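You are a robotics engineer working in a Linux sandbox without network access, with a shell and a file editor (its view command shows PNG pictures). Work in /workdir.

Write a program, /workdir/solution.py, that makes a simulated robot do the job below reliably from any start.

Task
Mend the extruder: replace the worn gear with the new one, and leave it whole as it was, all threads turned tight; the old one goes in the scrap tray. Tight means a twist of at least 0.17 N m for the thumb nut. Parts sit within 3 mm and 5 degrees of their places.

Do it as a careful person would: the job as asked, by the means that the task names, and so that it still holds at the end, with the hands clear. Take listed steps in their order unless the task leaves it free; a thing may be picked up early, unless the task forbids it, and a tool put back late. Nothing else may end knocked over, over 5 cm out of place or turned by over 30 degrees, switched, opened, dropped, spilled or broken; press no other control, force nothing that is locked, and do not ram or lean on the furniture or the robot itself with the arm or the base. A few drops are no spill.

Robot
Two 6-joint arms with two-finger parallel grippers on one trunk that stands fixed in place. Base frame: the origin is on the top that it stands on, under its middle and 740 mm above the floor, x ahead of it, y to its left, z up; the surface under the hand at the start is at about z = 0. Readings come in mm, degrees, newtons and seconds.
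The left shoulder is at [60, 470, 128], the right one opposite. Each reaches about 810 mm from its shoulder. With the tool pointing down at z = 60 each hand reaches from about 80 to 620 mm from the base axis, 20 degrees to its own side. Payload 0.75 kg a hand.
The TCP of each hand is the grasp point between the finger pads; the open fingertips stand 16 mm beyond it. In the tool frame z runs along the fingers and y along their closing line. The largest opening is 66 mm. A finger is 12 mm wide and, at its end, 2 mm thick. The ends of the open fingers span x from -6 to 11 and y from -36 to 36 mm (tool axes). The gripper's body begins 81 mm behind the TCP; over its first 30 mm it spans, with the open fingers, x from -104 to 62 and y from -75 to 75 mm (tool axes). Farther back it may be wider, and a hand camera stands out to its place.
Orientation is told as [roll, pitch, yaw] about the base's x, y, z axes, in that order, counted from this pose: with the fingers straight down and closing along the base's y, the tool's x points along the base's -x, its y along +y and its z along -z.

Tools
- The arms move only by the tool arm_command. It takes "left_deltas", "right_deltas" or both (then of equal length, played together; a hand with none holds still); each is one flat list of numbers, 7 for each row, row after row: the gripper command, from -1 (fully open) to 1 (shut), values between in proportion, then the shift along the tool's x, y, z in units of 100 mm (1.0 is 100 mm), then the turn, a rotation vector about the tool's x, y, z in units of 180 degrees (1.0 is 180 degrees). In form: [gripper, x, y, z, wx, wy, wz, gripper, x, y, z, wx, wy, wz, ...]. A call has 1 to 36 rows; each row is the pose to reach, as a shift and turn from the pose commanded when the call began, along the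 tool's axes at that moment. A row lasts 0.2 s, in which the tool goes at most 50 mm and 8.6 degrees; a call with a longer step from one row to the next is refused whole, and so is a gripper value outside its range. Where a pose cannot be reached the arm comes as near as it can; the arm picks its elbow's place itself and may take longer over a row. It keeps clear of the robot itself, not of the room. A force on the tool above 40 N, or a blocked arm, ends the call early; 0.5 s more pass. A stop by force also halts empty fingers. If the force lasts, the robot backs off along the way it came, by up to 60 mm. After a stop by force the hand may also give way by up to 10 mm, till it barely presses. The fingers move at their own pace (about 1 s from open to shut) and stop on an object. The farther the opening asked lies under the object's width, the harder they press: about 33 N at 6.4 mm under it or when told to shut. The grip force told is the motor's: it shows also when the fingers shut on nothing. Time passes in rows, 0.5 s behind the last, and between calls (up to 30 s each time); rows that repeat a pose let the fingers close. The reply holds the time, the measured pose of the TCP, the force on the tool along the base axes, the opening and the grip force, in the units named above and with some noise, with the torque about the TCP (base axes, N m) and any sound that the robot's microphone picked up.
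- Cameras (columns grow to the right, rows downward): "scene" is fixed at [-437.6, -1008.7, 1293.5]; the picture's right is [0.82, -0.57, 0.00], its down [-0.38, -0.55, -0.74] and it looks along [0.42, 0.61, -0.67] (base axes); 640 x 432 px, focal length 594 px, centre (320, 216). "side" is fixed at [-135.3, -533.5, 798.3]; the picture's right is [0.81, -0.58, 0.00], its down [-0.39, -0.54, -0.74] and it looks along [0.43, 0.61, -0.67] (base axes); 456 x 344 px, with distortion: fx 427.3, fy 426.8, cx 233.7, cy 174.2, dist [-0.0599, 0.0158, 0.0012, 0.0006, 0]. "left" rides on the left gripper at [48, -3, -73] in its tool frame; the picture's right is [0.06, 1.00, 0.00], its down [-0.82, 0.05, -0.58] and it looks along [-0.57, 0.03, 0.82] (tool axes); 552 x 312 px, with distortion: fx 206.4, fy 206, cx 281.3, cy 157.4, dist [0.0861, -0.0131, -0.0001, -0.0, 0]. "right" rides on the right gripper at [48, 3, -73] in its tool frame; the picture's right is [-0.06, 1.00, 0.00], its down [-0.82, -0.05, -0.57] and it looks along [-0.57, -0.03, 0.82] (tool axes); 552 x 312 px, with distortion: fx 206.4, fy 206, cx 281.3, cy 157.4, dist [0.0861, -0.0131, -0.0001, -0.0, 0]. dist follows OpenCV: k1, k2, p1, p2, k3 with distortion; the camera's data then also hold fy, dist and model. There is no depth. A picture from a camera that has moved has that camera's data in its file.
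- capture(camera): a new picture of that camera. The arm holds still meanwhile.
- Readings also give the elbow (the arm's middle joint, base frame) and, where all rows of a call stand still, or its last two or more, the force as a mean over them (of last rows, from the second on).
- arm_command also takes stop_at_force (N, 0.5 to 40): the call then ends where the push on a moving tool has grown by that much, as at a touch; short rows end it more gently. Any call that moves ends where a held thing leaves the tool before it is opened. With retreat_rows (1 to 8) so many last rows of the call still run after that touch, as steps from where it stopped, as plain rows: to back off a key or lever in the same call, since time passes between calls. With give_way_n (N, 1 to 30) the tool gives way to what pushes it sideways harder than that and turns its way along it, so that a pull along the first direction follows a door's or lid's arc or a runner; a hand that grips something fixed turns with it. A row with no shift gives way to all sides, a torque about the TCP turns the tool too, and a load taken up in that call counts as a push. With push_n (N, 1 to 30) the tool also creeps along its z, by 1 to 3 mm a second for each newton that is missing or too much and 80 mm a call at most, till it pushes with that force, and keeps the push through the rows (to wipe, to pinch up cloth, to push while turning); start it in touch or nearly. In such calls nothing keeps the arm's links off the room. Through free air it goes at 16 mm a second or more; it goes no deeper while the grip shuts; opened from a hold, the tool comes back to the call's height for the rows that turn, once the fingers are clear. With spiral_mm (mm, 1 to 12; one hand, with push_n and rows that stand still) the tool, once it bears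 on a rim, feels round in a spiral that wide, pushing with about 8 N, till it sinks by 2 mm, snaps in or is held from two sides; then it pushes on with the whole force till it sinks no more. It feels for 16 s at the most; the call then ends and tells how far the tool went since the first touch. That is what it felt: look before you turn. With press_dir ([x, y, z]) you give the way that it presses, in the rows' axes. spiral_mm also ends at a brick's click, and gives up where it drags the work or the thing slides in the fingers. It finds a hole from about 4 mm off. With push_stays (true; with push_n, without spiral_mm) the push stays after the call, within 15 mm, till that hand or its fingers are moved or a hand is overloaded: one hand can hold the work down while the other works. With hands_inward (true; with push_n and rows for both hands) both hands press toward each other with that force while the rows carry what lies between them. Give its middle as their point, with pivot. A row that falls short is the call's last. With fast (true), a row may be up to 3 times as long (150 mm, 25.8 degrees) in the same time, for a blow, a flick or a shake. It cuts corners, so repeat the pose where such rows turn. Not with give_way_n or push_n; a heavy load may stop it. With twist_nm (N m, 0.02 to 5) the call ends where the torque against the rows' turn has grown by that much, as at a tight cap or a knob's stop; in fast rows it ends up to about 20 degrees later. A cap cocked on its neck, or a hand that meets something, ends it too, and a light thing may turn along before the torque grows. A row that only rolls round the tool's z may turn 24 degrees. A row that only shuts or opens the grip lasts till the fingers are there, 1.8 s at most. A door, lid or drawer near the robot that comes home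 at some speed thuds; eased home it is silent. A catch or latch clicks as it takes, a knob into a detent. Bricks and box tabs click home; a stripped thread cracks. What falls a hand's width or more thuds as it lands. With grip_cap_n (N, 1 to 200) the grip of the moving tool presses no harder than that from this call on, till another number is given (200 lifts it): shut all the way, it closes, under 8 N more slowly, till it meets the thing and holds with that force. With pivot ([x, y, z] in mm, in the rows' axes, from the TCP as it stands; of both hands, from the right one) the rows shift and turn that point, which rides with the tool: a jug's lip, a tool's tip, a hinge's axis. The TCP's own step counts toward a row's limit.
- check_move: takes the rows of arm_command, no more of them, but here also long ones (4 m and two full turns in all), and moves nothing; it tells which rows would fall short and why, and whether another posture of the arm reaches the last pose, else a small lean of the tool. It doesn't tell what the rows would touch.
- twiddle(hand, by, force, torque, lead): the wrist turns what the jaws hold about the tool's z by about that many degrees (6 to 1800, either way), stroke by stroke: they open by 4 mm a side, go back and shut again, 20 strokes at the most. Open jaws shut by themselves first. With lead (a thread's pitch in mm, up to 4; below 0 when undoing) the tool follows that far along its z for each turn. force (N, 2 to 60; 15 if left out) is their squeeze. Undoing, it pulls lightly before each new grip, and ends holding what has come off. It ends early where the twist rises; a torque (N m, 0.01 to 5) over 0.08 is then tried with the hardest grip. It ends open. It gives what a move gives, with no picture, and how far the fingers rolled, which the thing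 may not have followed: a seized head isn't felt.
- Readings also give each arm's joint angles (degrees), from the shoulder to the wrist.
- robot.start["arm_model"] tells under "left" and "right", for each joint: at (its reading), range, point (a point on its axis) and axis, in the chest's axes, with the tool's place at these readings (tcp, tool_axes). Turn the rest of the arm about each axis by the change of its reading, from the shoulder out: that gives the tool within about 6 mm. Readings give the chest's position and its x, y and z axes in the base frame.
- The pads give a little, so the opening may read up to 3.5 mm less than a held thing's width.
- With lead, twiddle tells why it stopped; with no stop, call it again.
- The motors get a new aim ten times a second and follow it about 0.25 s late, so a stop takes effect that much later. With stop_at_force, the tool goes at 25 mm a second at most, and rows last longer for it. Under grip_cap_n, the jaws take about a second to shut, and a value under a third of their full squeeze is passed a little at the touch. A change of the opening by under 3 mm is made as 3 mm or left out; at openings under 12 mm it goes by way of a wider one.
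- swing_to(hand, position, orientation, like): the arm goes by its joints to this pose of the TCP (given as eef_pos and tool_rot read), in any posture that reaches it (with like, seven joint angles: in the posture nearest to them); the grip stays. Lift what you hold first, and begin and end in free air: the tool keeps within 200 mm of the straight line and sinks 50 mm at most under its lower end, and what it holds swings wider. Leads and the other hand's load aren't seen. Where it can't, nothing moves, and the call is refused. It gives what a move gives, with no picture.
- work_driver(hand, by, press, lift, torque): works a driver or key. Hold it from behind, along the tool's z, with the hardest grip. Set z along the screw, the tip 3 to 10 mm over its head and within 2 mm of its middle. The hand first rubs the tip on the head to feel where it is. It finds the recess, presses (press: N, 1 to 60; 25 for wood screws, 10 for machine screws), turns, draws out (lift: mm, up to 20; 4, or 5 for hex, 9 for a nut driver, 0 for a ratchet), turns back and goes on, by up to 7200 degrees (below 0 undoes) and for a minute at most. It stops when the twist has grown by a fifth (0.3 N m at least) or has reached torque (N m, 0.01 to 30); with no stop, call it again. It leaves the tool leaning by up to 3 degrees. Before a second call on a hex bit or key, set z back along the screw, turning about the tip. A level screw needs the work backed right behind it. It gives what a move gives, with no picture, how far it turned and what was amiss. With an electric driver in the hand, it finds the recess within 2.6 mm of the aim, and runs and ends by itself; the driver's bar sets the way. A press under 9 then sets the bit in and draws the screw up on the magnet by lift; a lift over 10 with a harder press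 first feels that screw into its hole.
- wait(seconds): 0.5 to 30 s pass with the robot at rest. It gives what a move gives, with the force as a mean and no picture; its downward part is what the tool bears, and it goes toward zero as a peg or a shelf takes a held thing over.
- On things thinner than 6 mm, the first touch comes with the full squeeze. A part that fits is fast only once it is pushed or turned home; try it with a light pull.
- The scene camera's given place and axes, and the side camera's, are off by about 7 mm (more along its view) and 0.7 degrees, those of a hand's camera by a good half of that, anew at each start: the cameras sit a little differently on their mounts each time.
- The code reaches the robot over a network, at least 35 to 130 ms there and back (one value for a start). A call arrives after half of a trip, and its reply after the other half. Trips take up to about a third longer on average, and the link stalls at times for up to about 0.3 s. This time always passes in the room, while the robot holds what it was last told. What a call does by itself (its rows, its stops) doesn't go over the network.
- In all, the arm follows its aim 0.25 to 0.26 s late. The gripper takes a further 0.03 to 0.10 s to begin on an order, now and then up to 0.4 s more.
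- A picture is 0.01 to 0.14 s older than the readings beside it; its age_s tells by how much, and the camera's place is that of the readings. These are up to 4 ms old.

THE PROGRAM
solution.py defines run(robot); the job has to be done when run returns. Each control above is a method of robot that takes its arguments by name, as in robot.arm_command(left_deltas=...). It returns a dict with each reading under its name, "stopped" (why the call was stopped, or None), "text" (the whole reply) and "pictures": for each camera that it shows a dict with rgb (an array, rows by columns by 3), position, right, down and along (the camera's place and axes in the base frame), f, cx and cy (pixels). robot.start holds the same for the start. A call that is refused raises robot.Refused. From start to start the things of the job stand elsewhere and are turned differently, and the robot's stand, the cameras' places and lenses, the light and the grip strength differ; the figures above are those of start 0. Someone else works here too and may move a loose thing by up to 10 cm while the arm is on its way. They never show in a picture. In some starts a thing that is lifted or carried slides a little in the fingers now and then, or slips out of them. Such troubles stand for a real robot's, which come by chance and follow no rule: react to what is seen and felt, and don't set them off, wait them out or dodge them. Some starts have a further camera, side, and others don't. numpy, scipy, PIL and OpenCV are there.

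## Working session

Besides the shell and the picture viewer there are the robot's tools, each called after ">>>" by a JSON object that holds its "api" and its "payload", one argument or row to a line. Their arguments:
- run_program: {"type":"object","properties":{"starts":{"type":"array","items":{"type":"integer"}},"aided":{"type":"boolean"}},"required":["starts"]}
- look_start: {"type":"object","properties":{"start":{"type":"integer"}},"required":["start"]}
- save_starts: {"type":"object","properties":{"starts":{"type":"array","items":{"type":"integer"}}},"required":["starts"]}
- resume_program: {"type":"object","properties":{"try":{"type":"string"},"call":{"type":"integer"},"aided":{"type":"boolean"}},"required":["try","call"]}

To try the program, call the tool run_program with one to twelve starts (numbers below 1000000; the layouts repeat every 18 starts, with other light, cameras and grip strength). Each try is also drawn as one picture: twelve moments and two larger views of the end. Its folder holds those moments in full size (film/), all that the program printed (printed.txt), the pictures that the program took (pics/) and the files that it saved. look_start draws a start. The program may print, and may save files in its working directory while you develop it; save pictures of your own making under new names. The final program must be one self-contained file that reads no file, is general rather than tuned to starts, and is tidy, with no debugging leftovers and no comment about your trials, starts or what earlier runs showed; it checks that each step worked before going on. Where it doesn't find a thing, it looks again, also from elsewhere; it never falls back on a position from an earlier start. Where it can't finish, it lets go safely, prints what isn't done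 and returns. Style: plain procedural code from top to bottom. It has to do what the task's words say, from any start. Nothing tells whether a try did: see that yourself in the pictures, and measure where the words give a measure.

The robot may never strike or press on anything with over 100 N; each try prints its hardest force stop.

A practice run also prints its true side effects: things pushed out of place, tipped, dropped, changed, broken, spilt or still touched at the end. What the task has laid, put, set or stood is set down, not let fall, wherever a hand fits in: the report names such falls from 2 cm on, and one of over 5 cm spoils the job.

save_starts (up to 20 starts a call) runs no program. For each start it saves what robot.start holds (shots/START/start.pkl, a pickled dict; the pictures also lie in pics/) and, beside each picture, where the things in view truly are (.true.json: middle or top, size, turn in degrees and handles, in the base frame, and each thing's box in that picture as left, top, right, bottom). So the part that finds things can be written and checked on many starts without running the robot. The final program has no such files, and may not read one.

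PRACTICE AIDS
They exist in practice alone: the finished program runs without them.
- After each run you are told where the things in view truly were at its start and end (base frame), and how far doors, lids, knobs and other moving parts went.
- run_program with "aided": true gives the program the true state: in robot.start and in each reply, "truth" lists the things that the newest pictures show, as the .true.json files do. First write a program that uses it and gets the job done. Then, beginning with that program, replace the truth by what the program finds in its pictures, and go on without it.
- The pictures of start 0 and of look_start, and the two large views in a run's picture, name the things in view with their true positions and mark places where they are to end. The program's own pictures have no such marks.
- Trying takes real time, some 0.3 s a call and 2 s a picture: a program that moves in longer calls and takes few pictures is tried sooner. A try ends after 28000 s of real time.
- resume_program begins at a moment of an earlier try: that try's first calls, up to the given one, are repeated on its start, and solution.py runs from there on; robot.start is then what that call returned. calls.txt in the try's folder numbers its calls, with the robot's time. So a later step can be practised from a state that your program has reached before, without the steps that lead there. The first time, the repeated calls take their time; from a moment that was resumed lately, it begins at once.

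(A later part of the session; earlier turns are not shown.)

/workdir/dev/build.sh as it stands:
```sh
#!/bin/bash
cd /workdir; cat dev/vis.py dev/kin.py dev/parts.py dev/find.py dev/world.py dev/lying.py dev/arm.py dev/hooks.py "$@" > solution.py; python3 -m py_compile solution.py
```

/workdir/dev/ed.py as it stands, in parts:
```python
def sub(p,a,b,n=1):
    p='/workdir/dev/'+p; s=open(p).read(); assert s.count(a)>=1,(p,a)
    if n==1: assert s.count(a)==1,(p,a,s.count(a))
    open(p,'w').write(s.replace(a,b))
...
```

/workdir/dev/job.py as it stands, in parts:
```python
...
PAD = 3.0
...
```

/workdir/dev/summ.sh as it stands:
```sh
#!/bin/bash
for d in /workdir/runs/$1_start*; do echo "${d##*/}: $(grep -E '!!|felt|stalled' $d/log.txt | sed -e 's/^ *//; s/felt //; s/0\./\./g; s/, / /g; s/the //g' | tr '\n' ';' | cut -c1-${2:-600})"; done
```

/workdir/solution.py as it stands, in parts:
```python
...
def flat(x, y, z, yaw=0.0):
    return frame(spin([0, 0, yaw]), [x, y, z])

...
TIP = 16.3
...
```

```bash
cd /workdir/dev && python3 -c "
from ed import *
sub('job.py','flat(-PAD, 0, 9 - TIP)','flat(-PAD, 0, 11 - TIP)')
" && cd /workdir && mkdir -p dev_v5 && cp dev/{vis,kin,parts,find,world,lying,arm,hooks,job}.py dev_v5/ && dev/build.sh dev/job.py && wc -l solution.py && cat dev/lying.py dev/parts.py
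```

```text
1709 solution.py
# ---------------------------------------------------------------- seeing how a fallen part lies

def rims(s):
    """Points round the bottom and the top of a slab."""
    place, normal = rim_pattern(s, np.clip(s["r"] / 2, 1.5, 4) if s["r"] > 1 else 4)
    xy = s["c"] + place * s["h"] + s["r"] * normal
    return np.array([np.c_[xy, np.full(len(xy), z)] for z in s["z"]])

def bottom(name, T):
    return min(carry(T, rims(s))[..., 2].min() for s in BODIES[name]["slabs"])

def paint(canvas, uv, value):
    cv2.fillConvexPoly(canvas, cv2.convexHull(np.round(16 * uv.reshape(-1, 2)).astype(np.int32)), value, shift=4)

def evidence(view, name):
    """For each pixel, how it speaks for or against the part; nothing where a known thing may hide or mimic it."""
    pic, tones, light, back = view["pic"], BODIES[name]["tones"], view["log"].mean(2), inv(camera(view["hand"]))
    hidden, alike = np.zeros((2, *light.shape), np.uint8)
    known = [(carry(back, np.dstack([GRID, S.leaflet])[widened(S.leaflet, 30 * ("white" in tones)) > 15]), alike)]
    for shape, T in in_view(view, "extruder"):
        known += [(carry(T, rims(s)), alike if s["tone"] == tones[0] else hidden)
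                  for s in shape if s["tone"] in tones or s["z"][1] > 9.5]
    for Q, canvas in known:
        if (Q[..., 2] > 20).any():
            paint(canvas, np.clip(pixels(pic, plane(Q[Q[..., 2] > 20])), -999, 1999), 1)
    open_view = view["free"] * (1 - cv2.dilate(alike, np.ones((9, 9))))
    lines = np.ones((1, 15)), np.ones((15, 1)), np.eye(11), np.eye(11)[::-1]
    pit = np.min([cv2.morphologyEx(cv2.GaussianBlur(light, (0, 0), 1), cv2.MORPH_BLACKHAT, line.astype(np.uint8))
                  for line in lines], 0)
    main, every = (tone_odds(view["log"], view["free"] > 0, *wanted) for wanted in (tones[:1], tones))
    own = np.where(cv2.dilate(hidden, np.ones((7, 7))), main, every) * np.clip(2 - 4 * pit, 0, 1)
    slope = np.hypot(*[cv2.Sobel(light, cv2.CV_32F, k, 1 - k) for k in (0, 1)]) / 8
    edge = cv2.GaussianBlur(np.minimum(slope / 0.12, 1), (0, 0), 1) * open_view
    if name == "worn gear":
        bore = (pit > 0.35) & (open_view * (1 - cv2.dilate(hidden, np.ones((5, 5)))) > 0)
        own *= np.clip(cv2.GaussianBlur(edge ** 2, (0, 0), 8) / 0.06 - 0.5, 0, 1)
        own *= np.clip(2 - cv2.distanceTransform(1 - bore.astype(np.uint8), cv2.DIST_L2, 3) / 30, 0, 1)
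    votes = (own - (1 - own) * (1 - 0.8 * hidden)) * open_view
    edge = (edge - 0.4 * open_view) * (8 if name == "worn gear" else 1.5)
    return dict(pic=pic, back=back, votes=votes.astype(np.float32), edge=edge)

def likeliest_place(sights, name, tried=()):
    """The point, on the table or on what stands there, at which the pictures show a patch of the part's size."""
    within = np.min([np.linalg.norm(GRID - shoulder, axis=2) for shoulder in SHOULDER.values()], 0) < 610
    top = ((widened(heights([name], False), 30) + 25) * within * (S.leaflet < 20))[::2, ::2]
    P = np.vstack([np.c_[GRID[::2, ::2][top > z], np.full((top > z).sum(), z)] for z in range(8, 110, 6)])
    total = -0.0007 * np.linalg.norm(P - [*pose(name)[:2, 3], 0], axis=1)
    total -= sum(np.linalg.norm(P[:, :2] - place[:2], axis=1) < 25 for place in tried)
    radius = np.ptp(rims(BODIES[name]["slabs"][0])[0], axis=0)[:2].min() / 2
    for sight in sights:
        Q = carry(sight["back"], P)
        u, v = np.round(pixels(sight["pic"], plane(Q)).T).astype(int)
        shown = (Q[:, 2] > 30) & (u >= 0) & (v >= 0) & (u < sight["votes"].shape[1]) & (v < sight["votes"].shape[0])
        soft = np.array([cv2.GaussianBlur(np.maximum(sight["votes"], 0), (0, 0), 2.0 ** k) for k in range(7)])
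        k = np.clip(np.round(np.log2(0.45 * radius * sight["pic"]["f"] / Q[shown, 2])), 0, 4).astype(int)
        total[shown] += (soft[k, v[shown], u[shown]] - 0.8 * soft[k + 2, v[shown], u[shown]]) / len(sights)
    return total.max(), P[total.argmax()]

def agreement(sights, slabs, mouths, T):
    """The votes inside the part's outline, plus some for edges along its rims; and the area of that outline."""
    total = area = 0.0
    for sight in sights:
        A = sight["back"] @ T
        end = int(-A[:3, 2] @ A[:3, 3] > slabs[0][:, 0, 2].mean())
        shown = [P for P in mouths if (P[0, 2] > 0) == end]
        uv = [np.clip(pixels(sight["pic"], plane(carry(A, P))), -99, 699) for P in slabs + shown]
        every = np.vstack([p.reshape(-1, 2) for p in uv])
        corner, size = np.floor(every.min(0)), np.ptp(every, axis=0).astype(int) + 2
        canvas = np.zeros(2 * size[::-1], np.uint8)
        for k, p in enumerate(uv):
            paint(canvas, 2 * (p - corner) + 0.5, 255 * (k < len(slabs)))
        mask = cv2.resize(canvas, size, interpolation=cv2.INTER_AREA) / 255
        votes = mask * cv2.getRectSubPix(sight["votes"], size, corner + (size - 1) / 2)
        total, area = total + votes.sum(), area + 0.3 * mask.sum() + 0.7 * np.abs(votes).sum()
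        facing = [p[end] for p, P in zip(uv, slabs) if (P[end, 0, 2] - slabs[0][end, 0, 2]) * (end - 0.5) >= 0]
        for p in facing + uv[len(slabs):]:
            total += np.linalg.norm(p - np.roll(p, 1, 0), axis=1) @ sample(sight["edge"], p[None])[0]
    return total, area

def climb(sights, name, T, steps, level=False):
    """Move a pose by ever smaller steps, anyhow or only level, while it agrees better: score, share, pose."""
    slabs = [rims(s) for s in BODIES[name]["slabs"]]
    mouths = [rims(disc(x, y, r, z, z, ""))[0] for x, y, r, z in BODIES[name]["mouths"]]
    centre, size = slabs[0].mean((0, 1)), np.ptp(slabs[0], axis=(0, 1))
    moves = np.diag(np.r_[1, 1, 1, 115 / size[1], 115 / size[0], 115 / size.max()])
    moves = np.c_[T[:2, :3], np.zeros((2, 3))] if level else moves
    best, area = agreement(sights, slabs, mouths, T)
    for step in steps:
        before = -np.inf
        while best > before:
            before = best
            for way in np.r_[moves, -moves]:
                U = nudge(T, way * step, centre)
                score, covered = agreement(sights, slabs, mouths, U)
                if score > best:
                    best, area, T = score, covered, U
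    return best, best / (area + 1), T

def how_it_lies(sights, name, place):
    """How well a part fits that lies anyhow near that place, up to about 1, and its pose."""
    centre, round_part = rims(BODIES[name]["slabs"][0]).mean((0, 1)), not S.thing[name].period
    ways = [spin([0, 0, yaw]) @ spin([0, tilt, 0]) for tilt in range(0, 181, 45 if round_part else 90)
            for yaw in range(0, 360, 45) if tilt % 180 or not round_part or not yaw]
    for steps in ((8, 4), (4, 2)):
        fits = sorted((climb(sights, name, frame(R, place - R @ centre), steps) for R in ways), key=lambda fit: -fit[0])
        place = carry(fits[0][2], centre)
    fits = sorted((climb(sights, name, T, (1, 0.5, 0.25)) for _, _, T in fits[:10]), key=lambda fit: -fit[0])
    log('   fits', [(int(a), int(np.degrees(np.arccos(T[2, 2] * .99999)))) for a, b, T in fits])
    return fits[0][1:]
# ---------------------------------------------------------------- the things
# The extruder's frame: origin on the table under its middle, x along the base plate. A part's frame has the same
# axes when the part is fitted, and its origin at the bottom of the part where the fingers take it.

STUD_A, STUD_B, SHAFT, PIN, POST = (-66.0, 0.0), (42.0, 16.0), (-25.0, 0.0), (6.8, 0.0), (42.0, -16.0)
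FRAME = [slab(-89.7, 89.7, -51.8, 51.8, 0, 9.4, 0.01, "base"), slab(-79.9, 66.1, -28, 28, 48.7, 54.8, 0.01, "deck"),
         slab(-72, 60, -20, 20, 9.4, 48.7, 0.01, "base", edges=False),
         disc(*SHAFT, 7.25, 57.5, 65.5, "brass", pitch=3.8),
         disc(*SHAFT, 3, 65.5, 101, "steel", edges=False), disc(*STUD_A, 9, 55, 80, "deck", edges=False),
         disc(*STUD_A, 2.5, 80, 97, "steel", edges=False), disc(*STUD_B, 2.5, 79, 97, "steel", edges=False),
         disc(*STUD_B, 4, 55, 79.1, "steel", edges=False), disc(*POST, 4, 55, 79.1, "steel", edges=False)]
TRAY_FLOOR = 4.0
GEAR = dict(size=20, period=0, home=(*PIN, 57.5), entry=19.5, deep=5, tip=9.5, width=12.5, opening=30, yaws=(0, 180))
NUT = dict(shape=[disc(0, 0, 11.5, 0, 12.9, "brass"), disc(0, 0, 3.2, 13, 13, "hole")], size=11, period=0,
           entry=11, deep=7.5, tip=1.5, width=22.5, opening=36, yaws=(90, 270))

# size: how far its edges spread; period: of its outline in yaw, 0 if round; home: its place in the extruder;
# entry: how high over that it meets its pins; deep: the height at which all of them are in; tip: the height of the
# fingertips on it; width and opening: of the jaws; yaws: those of the tool that leave the fingers room.
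KINDS = {
    "extruder": dict(shape=FRAME, size=50, period=360),
    "scrap tray": dict(shape=[slab(-80, 80, -80, 80, 16, 16, 12, "red")], size=25, period=90),
    "spares tray": dict(shape=[slab(-80, 80, -80, 80, 16, 16, 12, "tray")], size=25, period=90),
    "knob": dict(shape=[disc(0, 0, 13.65, 0, 17, "green")], size=13, period=0, home=(*SHAFT, 90.3), entry=10.7,
                 deep=7.5, tip=2, width=26.7, opening=39, yaws=(90, 270)),
    "nut A": dict(NUT, home=(*STUD_A, 86)),
    "nut B": dict(NUT, home=(*STUD_B, 86)),
    "cover": dict(shape=[slab(-66.05, 68.05, -26, 26, 0, 6, 8.3, "orange", [(18.8, 0, 13.8)])], size=35, period=360,
                  home=(-12, 0, 80), entry=21, deep=13, tip=0.3, width=51, opening=64, yaws=(0, 180)),
    "lever": dict(shape=[slab(-9, 9, -28.8, 47, 0, 11.9, 5.3, "blue"), slab(-21, -6, 15, 27, 9.9, 11.9, 0.01, "blue"),
                         disc(-18.3, 21, 8, 2.9, 9.5, "white")], size=16, period=360, home=(42, -21, 67.1),
                  entry=30, deep=8, tip=1.5, width=17, opening=34, yaws=(90, 270)),
    "worn gear": dict(GEAR, size=10, shape=[disc(0, 0, 22.5, 5, 5, "brown", pitch=9, rough=4),
                                            disc(0, 0, 6.7, 5, 21.7, "brown", edges=False),
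                                            disc(0, 0, 2.9, 21.8, 21.8, "black")]),
    "new gear": dict(GEAR, shape=[disc(0, 0, 20.8, 8, 8, "white", pitch=4.5), disc(0, 0, 6.7, 8, 21.7, "brass"),
                                  disc(0, 0, 2.9, 21.8, 21.8, "hole")]),
}

# A part as it may lie after a fall. tones: those that it shows from any side; slabs: its body; mouths: those of its
# holes (x, y, radius, z); holds: where it can be taken (x, y, z, width, yaws of the tool, greatest tilt to be left in).
ANY = range(0, 360, 15)
GEAR_BODY = dict(slabs=[disc(0, 0, 22, 0, 8, ""), disc(0, 0, 6.7, 8, 21.7, "")], mouths=[(0, 0, 3, 0), (0, 0, 3, 21.7)],
                 holds=[(0, 0, 4, 45, ANY, 115), (0, 0, 16, 12.5, ANY, 20)])
NUT_BODY = dict(tones=("brass", "amber", "orange"), slabs=[disc(0, 0, 11.7, 3, 13, ""), disc(0, 0, 6.75, 0, 3, "")],
                mouths=[(0, 0, 2.9, 0), (0, 0, 2.9, 13)], holds=[(0, 0, 8, 22.5, ANY, 115)])
BODIES = {
    "knob": dict(tones=("green", "olive"), slabs=[disc(0, 0, 13.8, 0, 17.5, "")], mouths=[(0, 0, 2.6, 0)],
                 holds=[(0, 0, 8.7, 26.7, ANY, 115)]),
    "nut A": NUT_BODY,
    "nut B": NUT_BODY,
    "cover": dict(tones=("orange", "amber"), slabs=KINDS["cover"]["shape"],
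                  mouths=[(*hole, z) for hole in ((18.8, 0, 13.8), (-54, 0, 3), (54, 16, 3), (-13, 0, 3.5)) for z in (0, 6)],
                  holds=[(x, 0, 3, 51, (0, 180), 30) for x in (45, 25, 0, -25, -50)] + [(50, 0, 3, 36, (90, 270), 30)]),
    "lever": dict(tones=("blue",), slabs=[*KINDS["lever"]["shape"][:2], slab(-21, -6, 15, 27, 0, 2, 0.01, "blue")],
                  mouths=[(0, y, 4.3, z) for y in (5, 37) for z in (0, 11.9)],
                  holds=[(0, y, 6, 17, (90, 270), 30) for y in (-17, 0, 38)] + [(-18.3, 21, 6.2, 15.5, (0, 180), 30)]),
    "worn gear": dict(GEAR_BODY, tones=("brown", "black")),
    "new gear": dict(GEAR_BODY, tones=("white", "steel", "dun", "brass")),
}
```

>>> {"api": "run_program", "payload": {
  "starts": [30,31,32,33,34,35,36,37,38,39,40,41]
}}

```text
start 30: the program ran to its end; ended at 1190 s after 864 calls; force stops 0; side effects: none; picture: runs/029_start30/film.png
truly, at the start (base frame, mm): extruder middle [332.0, 81.0, 50.0], turned -141.0 degrees; new gear middle [428.0, 339.0, 15.0], turned -90.0 degrees; idler lever middle [299.0, 70.0, 73.0], turned -141.0 degrees; extruder cover middle [341.0, 88.0, 83.0], turned -141.0 degrees; thumb nut middle [384.0, 122.0, 93.0], turned -141.0 degrees; thumb nut middle [309.0, 42.0, 92.0], turned -141.0 degrees; feed knob middle [352.0, 97.0, 99.0], turned -141.0 degrees; worn gear middle [327.0, 77.0, 68.0], turned -141.0 degrees; extruder tray top [283.0, -268.0, 4.0], turned -57.0 degrees; extruder spares tray middle [428.0, 339.0, 8.0], turned -90.0 degrees; scrap tray middle [283.0, -268.0, 8.0], turned -57.0 degrees; extruder leaflet middle [566.0, -17.0, 133.0], turned -95.0 degrees
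truly, at the end (base frame, mm): extruder middle [333.0, 80.0, 50.0], turned -141.0 degrees; new gear middle [328.0, 76.0, 68.0], turned 148.0 degrees; idler lever middle [300.0, 68.0, 73.0], turned -141.0 degrees; extruder cover middle [343.0, 87.0, 83.0], turned -141.0 degrees; thumb nut middle [385.0, 121.0, 92.0], turned -170.0 degrees; thumb nut middle [310.0, 41.0, 92.0], turned -52.0 degrees; feed knob middle [353.0, 96.0, 99.0], turned -141.0 degrees; worn gear middle [282.0, -270.0, 15.0], turned -153.0 degrees; extruder tray top [283.0, -268.0, 4.0], turned -57.0 degrees; scrap tray middle [283.0, -268.0, 8.0], turned -57.0 degrees; extruder spares tray middle [428.0, 339.0, 8.0], turned -90.0 degrees

start 31: the program ran to its end; ended at 1197 s after 814 calls; force stops 0; side effects: none; picture: runs/029_start31/film.png
truly, at the start (base frame, mm): extruder middle [322.0, 142.0, 50.0], turned -122.0 degrees; new gear middle [309.0, 405.0, 15.0], turned -112.0 degrees; idler lever middle [294.0, 120.0, 73.0], turned -122.0 degrees; extruder cover middle [328.0, 151.0, 83.0], turned -122.0 degrees; thumb nut middle [358.0, 198.0, 93.0], turned -122.0 degrees; thumb nut middle [313.0, 98.0, 92.0], turned -122.0 degrees; feed knob middle [336.0, 163.0, 99.0], turned -122.0 degrees; worn gear middle [319.0, 136.0, 68.0], turned -122.0 degrees; extruder tray top [221.0, -150.0, 4.0], turned -91.0 degrees; extruder leaflet middle [545.0, 170.0, 133.0], turned -87.0 degrees; extruder spares tray middle [309.0, 405.0, 8.0], turned -112.0 degrees; spool stand leaflet middle [525.0, -815.0, 173.0], turned -90.0 degrees; scrap tray middle [221.0, -150.0, 8.0], turned -91.0 degrees
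truly, at the end (base frame, mm): extruder middle [319.0, 142.0, 50.0], turned -123.0 degrees; new gear middle [315.0, 136.0, 68.0], turned 141.0 degrees; idler lever middle [291.0, 120.0, 73.0], turned -123.0 degrees; extruder cover middle [325.0, 151.0, 83.0], turned -122.0 degrees; thumb nut middle [355.0, 197.0, 92.0], turned 63.0 degrees; thumb nut middle [309.0, 98.0, 92.0], turned 7.0 degrees; feed knob middle [333.0, 163.0, 99.0], turned -123.0 degrees; worn gear middle [220.0, -151.0, 15.0], turned -152.0 degrees; extruder tray top [221.0, -150.0, 4.0], turned -91.0 degrees; extruder spares tray middle [309.0, 405.0, 8.0], turned -112.0 degrees; scrap tray middle [221.0, -150.0, 8.0], turned -91.0 degrees; extruder leaflet middle [545.0, 170.0, 133.0], turned -87.0 degrees

start 32: the program ran to its end; ended at 1330 s after 933 calls; force stops 0; side effects: none; picture: runs/029_start32/film.png
truly, at the start (base frame, mm): extruder middle [304.0, -51.0, 50.0], turned -78.0 degrees; new gear middle [339.0, 281.0, 15.0], turned -79.0 degrees; idler lever middle [300.0, -86.0, 73.0], turned -78.0 degrees; extruder cover middle [302.0, -40.0, 83.0], turned -78.0 degrees; thumb nut middle [290.0, 14.0, 93.0], turned -78.0 degrees; thumb nut middle [329.0, -88.0, 92.0], turned -78.0 degrees; feed knob middle [299.0, -26.0, 99.0], turned -78.0 degrees; worn gear middle [306.0, -57.0, 68.0], turned -78.0 degrees; extruder tray top [429.0, -296.0, 4.0], turned -57.0 degrees; scrap tray middle [429.0, -296.0, 8.0], turned -57.0 degrees; extruder leaflet middle [553.0, 64.0, 133.0], turned -91.0 degrees; extruder spares tray middle [339.0, 281.0, 8.0], turned -79.0 degrees
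truly, at the end (base frame, mm): extruder middle [309.0, -47.0, 50.0], turned -74.0 degrees; new gear middle [311.0, -53.0, 68.0], turned -109.0 degrees; idler lever middle [307.0, -81.0, 73.0], turned -74.0 degrees; extruder cover middle [306.0, -36.0, 83.0], turned -73.0 degrees; thumb nut middle [291.0, 17.0, 92.0], turned -31.0 degrees; thumb nut middle [336.0, -83.0, 92.0], turned -2.0 degrees; feed knob middle [302.0, -23.0, 99.0], turned -73.0 degrees; worn gear middle [428.0, -293.0, 15.0], turned -180.0 degrees; extruder tray top [429.0, -296.0, 4.0], turned -57.0 degrees; extruder spares tray middle [339.0, 281.0, 8.0], turned -79.0 degrees; scrap tray middle [429.0, -296.0, 8.0], turned -57.0 degrees; extruder leaflet middle [553.0, 64.0, 133.0], turned -91.0 degrees

start 33: the program ran to its end; ended at 1250 s after 894 calls; force stops 0; side effects: none; picture: runs/029_start33/film.png
truly, at the start (base frame, mm): extruder middle [312.0, 22.0, 50.0], turned -85.0 degrees; new gear middle [348.0, 362.0, 15.0], turned -128.0 degrees; idler lever middle [303.0, -13.0, 73.0], turned -85.0 degrees; extruder cover middle [311.0, 33.0, 83.0], turned -85.0 degrees; thumb nut middle [306.0, 87.0, 93.0], turned -85.0 degrees; thumb nut middle [332.0, -19.0, 92.0], turned -85.0 degrees; feed knob middle [310.0, 47.0, 99.0], turned -85.0 degrees; worn gear middle [313.0, 15.0, 68.0], turned -85.0 degrees; extruder tray top [445.0, -275.0, 4.0], turned -103.0 degrees; extruder leaflet middle [588.0, 148.0, 133.0], turned -91.0 degrees; scrap tray middle [445.0, -275.0, 8.0], turned -103.0 degrees; extruder spares tray middle [348.0, 362.0, 8.0], turned -128.0 degrees
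truly, at the end (base frame, mm): extruder middle [313.0, 15.0, 50.0], turned -87.0 degrees; new gear middle [314.0, 8.0, 68.0], turned 164.0 degrees; idler lever middle [303.0, -19.0, 73.0], turned -88.0 degrees; extruder cover middle [313.0, 25.0, 83.0], turned -87.0 degrees; thumb nut middle [310.0, 81.0, 92.0], turned -49.0 degrees; thumb nut middle [331.0, -26.0, 92.0], turned -74.0 degrees; feed knob middle [312.0, 40.0, 99.0], turned -88.0 degrees; worn gear middle [440.0, -273.0, 15.0], turned -180.0 degrees; extruder tray top [445.0, -275.0, 4.0], turned -103.0 degrees; extruder spares tray middle [348.0, 362.0, 8.0], turned -128.0 degrees; scrap tray middle [445.0, -275.0, 8.0], turned -103.0 degrees; extruder leaflet middle [588.0, 148.0, 133.0], turned -91.0 degrees

start 34: the program ran to its end; ended at 779 s after 516 calls; force stops 0; side effects: none; picture: runs/029_start34/film.png
truly, at the start (base frame, mm): extruder middle [209.0, 209.0, 50.0], turned -85.0 degrees; new gear middle [409.0, 466.0, 15.0], turned -92.0 degrees; idler lever middle [199.0, 175.0, 73.0], turned -85.0 degrees; extruder cover middle [208.0, 220.0, 83.0], turned -85.0 degrees; thumb nut middle [203.0, 275.0, 93.0], turned -85.0 degrees; thumb nut middle [228.0, 168.0, 92.0], turned -85.0 degrees; feed knob middle [207.0, 234.0, 99.0], turned -85.0 degrees; worn gear middle [209.0, 202.0, 68.0], turned -85.0 degrees; extruder tray top [258.0, -94.0, 4.0], turned -68.0 degrees; extruder spares tray middle [409.0, 466.0, 8.0], turned -92.0 degrees; spool stand leaflet middle [525.0, -815.0, 173.0], turned -90.0 degrees; extruder leaflet middle [515.0, 63.0, 133.0], turned -92.0 degrees; scrap tray middle [258.0, -94.0, 8.0], turned -68.0 degrees
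truly, at the end (base frame, mm): extruder middle [209.0, 209.0, 50.0], turned -85.0 degrees; new gear middle [409.0, 466.0, 15.0], turned -92.0 degrees; idler lever middle [106.0, 161.0, 6.0], turned 180.0 degrees; extruder cover middle [346.0, 119.0, 3.0], turned -90.0 degrees; thumb nut middle [271.0, 368.0, 7.0], turned -16.0 degrees; thumb nut middle [273.0, 67.0, 7.0], turned -48.0 degrees; feed knob middle [335.0, 242.0, 9.0], turned -73.0 degrees; worn gear middle [77.0, 33.0, 11.0], turned -96.0 degrees; extruder tray top [258.0, -94.0, 4.0], turned -68.0 degrees; extruder spares tray middle [409.0, 466.0, 8.0], turned -92.0 degrees; scrap tray middle [258.0, -94.0, 8.0], turned -68.0 degrees; extruder leaflet middle [515.0, 63.0, 133.0], turned -92.0 degrees
Not done: the fingers can't get round the worn gear

start 35: the program ran to its end; ended at 1208 s after 864 calls; force stops 0; side effects: none; picture: runs/029_start35/film.png
truly, at the start (base frame, mm): extruder middle [302.0, 88.0, 50.0], turned -155.0 degrees; new gear middle [385.0, 397.0, 15.0], turned -121.0 degrees; idler lever middle [267.0, 85.0, 73.0], turned -155.0 degrees; extruder cover middle [312.0, 93.0, 83.0], turned -155.0 degrees; thumb nut middle [362.0, 116.0, 93.0], turned -155.0 degrees; thumb nut middle [271.0, 56.0, 92.0], turned -155.0 degrees; feed knob middle [325.0, 99.0, 99.0], turned -155.0 degrees; worn gear middle [296.0, 85.0, 68.0], turned -155.0 degrees; extruder tray top [280.0, -179.0, 4.0], turned -116.0 degrees; scrap tray middle [280.0, -179.0, 8.0], turned -116.0 degrees; extruder leaflet middle [552.0, 45.0, 133.0], turned -95.0 degrees; extruder spares tray middle [385.0, 397.0, 8.0], turned -121.0 degrees
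truly, at the end (base frame, mm): extruder middle [298.0, 94.0, 50.0], turned -157.0 degrees; new gear middle [292.0, 92.0, 68.0], turned -86.0 degrees; idler lever middle [263.0, 92.0, 73.0], turned -156.0 degrees; extruder cover middle [309.0, 98.0, 83.0], turned -157.0 degrees; thumb nut middle [358.0, 121.0, 92.0], turned 156.0 degrees; thumb nut middle [265.0, 63.0, 92.0], turned -104.0 degrees; feed knob middle [321.0, 104.0, 99.0], turned -157.0 degrees; worn gear middle [279.0, -179.0, 15.0], turned -15.0 degrees; extruder tray top [280.0, -179.0, 4.0], turned -116.0 degrees; extruder spares tray middle [385.0, 397.0, 8.0], turned -121.0 degrees; scrap tray middle [280.0, -179.0, 8.0], turned -116.0 degrees; extruder leaflet middle [552.0, 45.0, 133.0], turned -95.0 degrees

start 36: the program ran to its end; ended at 1157 s after 779 calls; force stops 0; side effects: none; picture: runs/029_start36/film.png
truly, at the start (base frame, mm): extruder middle [242.0, 126.0, 50.0], turned -50.0 degrees; new gear middle [309.0, 370.0, 15.0], turned -112.0 degrees; idler lever middle [254.0, 93.0, 73.0], turned -50.0 degrees; extruder cover middle [235.0, 135.0, 83.0], turned -50.0 degrees; thumb nut middle [200.0, 177.0, 93.0], turned -50.0 degrees; thumb nut middle [281.0, 104.0, 92.0], turned -50.0 degrees; feed knob middle [226.0, 146.0, 99.0], turned -50.0 degrees; worn gear middle [246.0, 121.0, 68.0], turned -50.0 degrees; extruder tray top [404.0, -216.0, 4.0], turned -99.0 degrees; extruder spares tray middle [309.0, 370.0, 8.0], turned -112.0 degrees; scrap tray middle [404.0, -216.0, 8.0], turned -99.0 degrees; extruder leaflet middle [579.0, 141.0, 133.0], turned -95.0 degrees
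truly, at the end (base frame, mm): extruder middle [242.0, 128.0, 50.0], turned -50.0 degrees; new gear middle [246.0, 122.0, 68.0], turned -147.0 degrees; idler lever middle [254.0, 94.0, 73.0], turned -50.0 degrees; extruder cover middle [235.0, 135.0, 83.0], turned -50.0 degrees; thumb nut middle [200.0, 178.0, 92.0], turned -156.0 degrees; thumb nut middle [281.0, 106.0, 92.0], turned -72.0 degrees; feed knob middle [226.0, 147.0, 99.0], turned -50.0 degrees; worn gear middle [402.0, -217.0, 15.0], turned -135.0 degrees; extruder tray top [404.0, -216.0, 4.0], turned -99.0 degrees; extruder spares tray middle [309.0, 370.0, 8.0], turned -112.0 degrees; scrap tray middle [404.0, -216.0, 8.0], turned -99.0 degrees; extruder leaflet middle [579.0, 141.0, 133.0], turned -95.0 degrees

start 37: the program ran to its end; ended at 1138 s after 791 calls; force stops 0; side effects: none; picture: runs/029_start37/film.png
truly, at the start (base frame, mm): extruder middle [205.0, 118.0, 50.0], turned -139.0 degrees; new gear middle [329.0, 481.0, 15.0], turned -115.0 degrees; idler lever middle [172.0, 105.0, 73.0], turned -139.0 degrees; extruder cover middle [213.0, 126.0, 83.0], turned -139.0 degrees; thumb nut middle [254.0, 162.0, 93.0], turned -139.0 degrees; thumb nut middle [184.0, 79.0, 92.0], turned -139.0 degrees; feed knob middle [223.0, 135.0, 99.0], turned -139.0 degrees; worn gear middle [199.0, 114.0, 68.0], turned -139.0 degrees; extruder tray top [292.0, -132.0, 4.0], turned -75.0 degrees; scrap tray middle [292.0, -132.0, 8.0], turned -75.0 degrees; extruder spares tray middle [329.0, 481.0, 8.0], turned -115.0 degrees; extruder leaflet middle [531.0, 39.0, 133.0], turned -93.0 degrees
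truly, at the end (base frame, mm): extruder middle [205.0, 118.0, 50.0], turned -139.0 degrees; new gear middle [199.0, 114.0, 68.0], turned 101.0 degrees; idler lever middle [172.0, 105.0, 73.0], turned -139.0 degrees; extruder cover middle [213.0, 124.0, 83.0], turned -139.0 degrees; thumb nut middle [255.0, 161.0, 92.0], turned -153.0 degrees; thumb nut middle [183.0, 79.0, 92.0], turned -8.0 degrees; feed knob middle [224.0, 134.0, 99.0], turned -139.0 degrees; worn gear middle [291.0, -133.0, 15.0], turned -106.0 degrees; extruder tray top [292.0, -132.0, 4.0], turned -75.0 degrees; extruder spares tray middle [329.0, 481.0, 8.0], turned -115.0 degrees; scrap tray middle [292.0, -132.0, 8.0], turned -75.0 degrees; extruder leaflet middle [531.0, 39.0, 133.0], turned -93.0 degrees

start 38: the program ran to its end; ended at 1185 s after 862 calls; force stops 0; side effects: none; picture: runs/029_start38/film.png
truly, at the start (base frame, mm): extruder middle [359.0, 84.0, 50.0], turned -85.0 degrees; new gear middle [266.0, 398.0, 15.0], turned -112.0 degrees; idler lever middle [351.0, 50.0, 73.0], turned -85.0 degrees; extruder cover middle [358.0, 95.0, 83.0], turned -85.0 degrees; thumb nut middle [353.0, 150.0, 93.0], turned -85.0 degrees; thumb nut middle [379.0, 44.0, 92.0], turned -85.0 degrees; feed knob middle [357.0, 109.0, 99.0], turned -85.0 degrees; worn gear middle [360.0, 77.0, 68.0], turned -85.0 degrees; extruder tray top [271.0, -186.0, 4.0], turned -55.0 degrees; scrap tray middle [271.0, -186.0, 8.0], turned -55.0 degrees; extruder leaflet middle [610.0, 79.0, 133.0], turned -87.0 degrees; extruder spares tray middle [266.0, 398.0, 8.0], turned -112.0 degrees
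truly, at the end (base frame, mm): extruder middle [359.0, 85.0, 50.0], turned -84.0 degrees; new gear middle [360.0, 78.0, 68.0], turned 179.0 degrees; idler lever middle [351.0, 50.0, 73.0], turned -84.0 degrees; extruder cover middle [358.0, 96.0, 83.0], turned -84.0 degrees; thumb nut middle [352.0, 151.0, 92.0], turned -49.0 degrees; thumb nut middle [379.0, 45.0, 92.0], turned 60.0 degrees; feed knob middle [356.0, 110.0, 99.0], turned -83.0 degrees; worn gear middle [272.0, -186.0, 15.0], turned -134.0 degrees; extruder tray top [271.0, -186.0, 4.0], turned -55.0 degrees; extruder spares tray middle [266.0, 398.0, 8.0], turned -112.0 degrees; scrap tray middle [271.0, -186.0, 8.0], turned -55.0 degrees

start 39: the program ran to its end; ended at 1080 s after 768 calls; force stops 0; side effects: none; picture: runs/029_start39/film.png
truly, at the start (base frame, mm): extruder middle [220.0, 105.0, 50.0], turned -51.0 degrees; new gear middle [391.0, 348.0, 15.0], turned -91.0 degrees; idler lever middle [232.0, 72.0, 73.0], turned -51.0 degrees; extruder cover middle [213.0, 114.0, 83.0], turned -51.0 degrees; thumb nut middle [179.0, 156.0, 93.0], turned -51.0 degrees; thumb nut middle [259.0, 83.0, 92.0], turned -51.0 degrees; feed knob middle [205.0, 125.0, 99.0], turned -51.0 degrees; worn gear middle [225.0, 100.0, 68.0], turned -51.0 degrees; extruder tray top [249.0, -209.0, 4.0], turned -64.0 degrees; extruder leaflet middle [510.0, -35.0, 133.0], turned -91.0 degrees; extruder spares tray middle [391.0, 348.0, 8.0], turned -91.0 degrees; scrap tray middle [249.0, -209.0, 8.0], turned -64.0 degrees
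truly, at the end (base frame, mm): extruder middle [221.0, 107.0, 50.0], turned -51.0 degrees; new gear middle [225.0, 101.0, 68.0], turned -122.0 degrees; idler lever middle [233.0, 73.0, 73.0], turned -51.0 degrees; extruder cover middle [214.0, 114.0, 83.0], turned -51.0 degrees; thumb nut middle [179.0, 158.0, 92.0], turned -136.0 degrees; thumb nut middle [260.0, 84.0, 92.0], turned -39.0 degrees; feed knob middle [205.0, 126.0, 99.0], turned -52.0 degrees; worn gear middle [248.0, -208.0, 15.0], turned -90.0 degrees; extruder tray top [249.0, -209.0, 4.0], turned -64.0 degrees; scrap tray middle [249.0, -209.0, 8.0], turned -64.0 degrees; extruder spares tray middle [391.0, 348.0, 8.0], turned -91.0 degrees; extruder leaflet middle [510.0, -35.0, 133.0], turned -91.0 degrees

start 40: the program ran to its end; ended at 1218 s after 895 calls; force stops 0; side effects: none; picture: runs/029_start40/film.png
truly, at the start (base frame, mm): extruder middle [310.0, 65.0, 50.0], turned -103.0 degrees; new gear middle [292.0, 386.0, 15.0], turned -89.0 degrees; idler lever middle [291.0, 35.0, 73.0], turned -103.0 degrees; extruder cover middle [313.0, 75.0, 83.0], turned -103.0 degrees; thumb nut middle [325.0, 129.0, 93.0], turned -103.0 degrees; thumb nut middle [317.0, 20.0, 92.0], turned -103.0 degrees; feed knob middle [316.0, 89.0, 99.0], turned -103.0 degrees; worn gear middle [309.0, 58.0, 68.0], turned -103.0 degrees; extruder tray top [434.0, -207.0, 4.0], turned -65.0 degrees; extruder spares tray middle [292.0, 386.0, 8.0], turned -89.0 degrees; extruder leaflet middle [605.0, 193.0, 133.0], turned -91.0 degrees; scrap tray middle [434.0, -207.0, 8.0], turned -65.0 degrees
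truly, at the end (base frame, mm): extruder middle [293.0, 66.0, 50.0], turned -114.0 degrees; new gear middle [290.0, 60.0, 68.0], turned 175.0 degrees; idler lever middle [269.0, 40.0, 73.0], turned -114.0 degrees; extruder cover middle [297.0, 75.0, 83.0], turned -114.0 degrees; thumb nut middle [320.0, 126.0, 92.0], turned -158.0 degrees; thumb nut middle [291.0, 21.0, 92.0], turned -21.0 degrees; feed knob middle [303.0, 89.0, 99.0], turned -114.0 degrees; worn gear middle [433.0, -214.0, 15.0], turned -163.0 degrees; extruder tray top [434.0, -207.0, 4.0], turned -65.0 degrees; extruder spares tray middle [292.0, 386.0, 8.0], turned -89.0 degrees; scrap tray middle [434.0, -207.0, 8.0], turned -65.0 degrees; extruder leaflet middle [605.0, 193.0, 133.0], turned -91.0 degrees

start 41: the program ran to its end; ended at 1238 s after 898 calls; force stops 0; side effects: none; picture: runs/029_start41/film.png
truly, at the start (base frame, mm): extruder middle [263.0, 50.0, 50.0], turned -132.0 degrees; new gear middle [278.0, 418.0, 15.0], turned -90.0 degrees; idler lever middle [231.0, 33.0, 73.0], turned -132.0 degrees; extruder cover middle [270.0, 58.0, 83.0], turned -132.0 degrees; thumb nut middle [307.0, 99.0, 93.0], turned -132.0 degrees; thumb nut middle [246.0, 8.0, 92.0], turned -132.0 degrees; feed knob middle [279.0, 68.0, 99.0], turned -132.0 degrees; worn gear middle [258.0, 45.0, 68.0], turned -132.0 degrees; extruder tray top [283.0, -227.0, 4.0], turned -75.0 degrees; extruder leaflet middle [526.0, 47.0, 133.0], turned -87.0 degrees; scrap tray middle [283.0, -227.0, 8.0], turned -75.0 degrees; extruder spares tray middle [278.0, 418.0, 8.0], turned -90.0 degrees
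truly, at the end (base frame, mm): extruder middle [260.0, 50.0, 50.0], turned -134.0 degrees; new gear middle [256.0, 45.0, 68.0], turned 154.0 degrees; idler lever middle [229.0, 34.0, 73.0], turned -134.0 degrees; extruder cover middle [268.0, 58.0, 83.0], turned -135.0 degrees; thumb nut middle [307.0, 98.0, 92.0], turned -139.0 degrees; thumb nut middle [243.0, 9.0, 92.0], turned -3.0 degrees; feed knob middle [278.0, 68.0, 99.0], turned -134.0 degrees; worn gear middle [280.0, -229.0, 15.0], turned -179.0 degrees; extruder tray top [283.0, -227.0, 4.0], turned -75.0 degrees; extruder spares tray middle [278.0, 418.0, 8.0], turned -90.0 degrees; scrap tray middle [283.0, -227.0, 8.0], turned -75.0 degrees; extruder leaflet middle [526.0, 47.0, 133.0], turned -87.0 degrees
```

```bash
cd /workdir && dev/summ.sh 029 900; grep -n "spot\|==\|!!" runs/029_start34/log.txt
```

```text
029_start30: [.23 .24 .33];[.09 .11 .19 .19 .19];[.24 .2 .18 .07 .22];[.23 .19 .19 .16 .12];[.23 .21 .22 .06 .11];
029_start31: [.2 .07 .13 .18 .31];[.18 .15 .14 .09 .15];[.21 .22 .16 .18 .11];[.26 .28];stalled [.3 .6 9.5];
029_start32: !! lever is not where it was;[.24 .21 .25 .2 .17];[.22 .35];[.14 .11 .17 .2 .22];[.14 .05 .16 .19 .19];[.24 .25 .13 .06 .18];[.28];stalled [-.9 -.2  9.8];
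029_start33: [.13 .06 .1 .18 .24];[.16 .18 .13 .07 .19];[.23 .2 .1 .07 .16];[.23 .21 .18 .13 .16];[.18 .22 .21 .22 .29];stalled [-.  -.   9.2];
029_start34: !! worn gear is not where it was;!! fingers can't get round worn gear;!! fingers can't get round worn gear;!! fingers can't get round worn gear;!! fingers can't get round worn gear;!! fingers can't get round worn gear;!! fingers can't get round worn gear;!! fingers can't get round worn gear;
029_start35: [.13 .16 .24 .3];[.18 .23 .24 .32];
029_start36: [.21 .26 .3];[.2 .22 .23 .26 .31];
029_start37: !! lever is not where it was;[.15 .25 .25 .33];[.29];stalled [.4 .3 9.2];
029_start38: [.19 .2 .23 .23 .24];[.25 .27];[.2 .23 .31];stalled [-.1  1.1  9.5];
029_start39: [.16 .25 .31];[.23 .2 .28];
029_start40: [.16 .14 .16 .25 .29];[.1 .12 .18 .23 .25];[.22 .16 .13 .12 .22];[.23 .11 .13 .1 .21];[.23 .17 .19 .08 .16];
029_start41: [.1 .14 .14 .26 .24];[.14 .13 .1 .16 .18];[.22 .22 .14 .01 .17];[.29];[.05 .03 .03 .0 .02];[.17 .15 .17 .12 .14];[.22 .25 .19 .11 .02];[.23 .27];
23:== survey_ 43.6
44:   spot knob [335. 240.] wrist 39.907884875501054 clear [30.] cost 144.65183662105937
57:== take_off_knob 80.5
163:   spot nut A [272.5 365. ] wrist -3.705209929416185 clear [30.] cost 116.95830982380767
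177:== take_off_nutA 222.0
278:   spot nut B [272.5  65. ] wrist 2.3143918691125407 clear [30.] cost 111.75714962801409
290:== take_off_nutB 356.1
309:   spot cover [347.5 115. ] wrist -39.00259942608449 clear [30.] cost 190.04074752901613
324:== take_off_cover 395.8
345:   spot lever [ 97.5 165. ] wrist -7.009384256621274 clear [30.] cost 96.33924480715223
357:== take_off_lever 435.8
377:   spot worn gear [172.5  15. ] wrist -13.88800116090681 clear [30.] cost 194.367846888797
401:!! the worn gear is not where it was
402:== again_492 492.3
435:!! the fingers can't get round the worn gear
436:== again_534 534.3
466:!! the fingers can't get round the worn gear
467:== again_574 574.1
496:!! the fingers can't get round the worn gear
497:== again_612 612.6
526:!! the fingers can't get round the worn gear
527:== again_651 651.3
556:!! the fingers can't get round the worn gear
557:== again_690 690.1
587:!! the fingers can't get round the worn gear
588:== again_729 729.7
618:!! the fingers can't get round the worn gear
619:== again_769 769.8
623:== clear_hands_ 779.4
```

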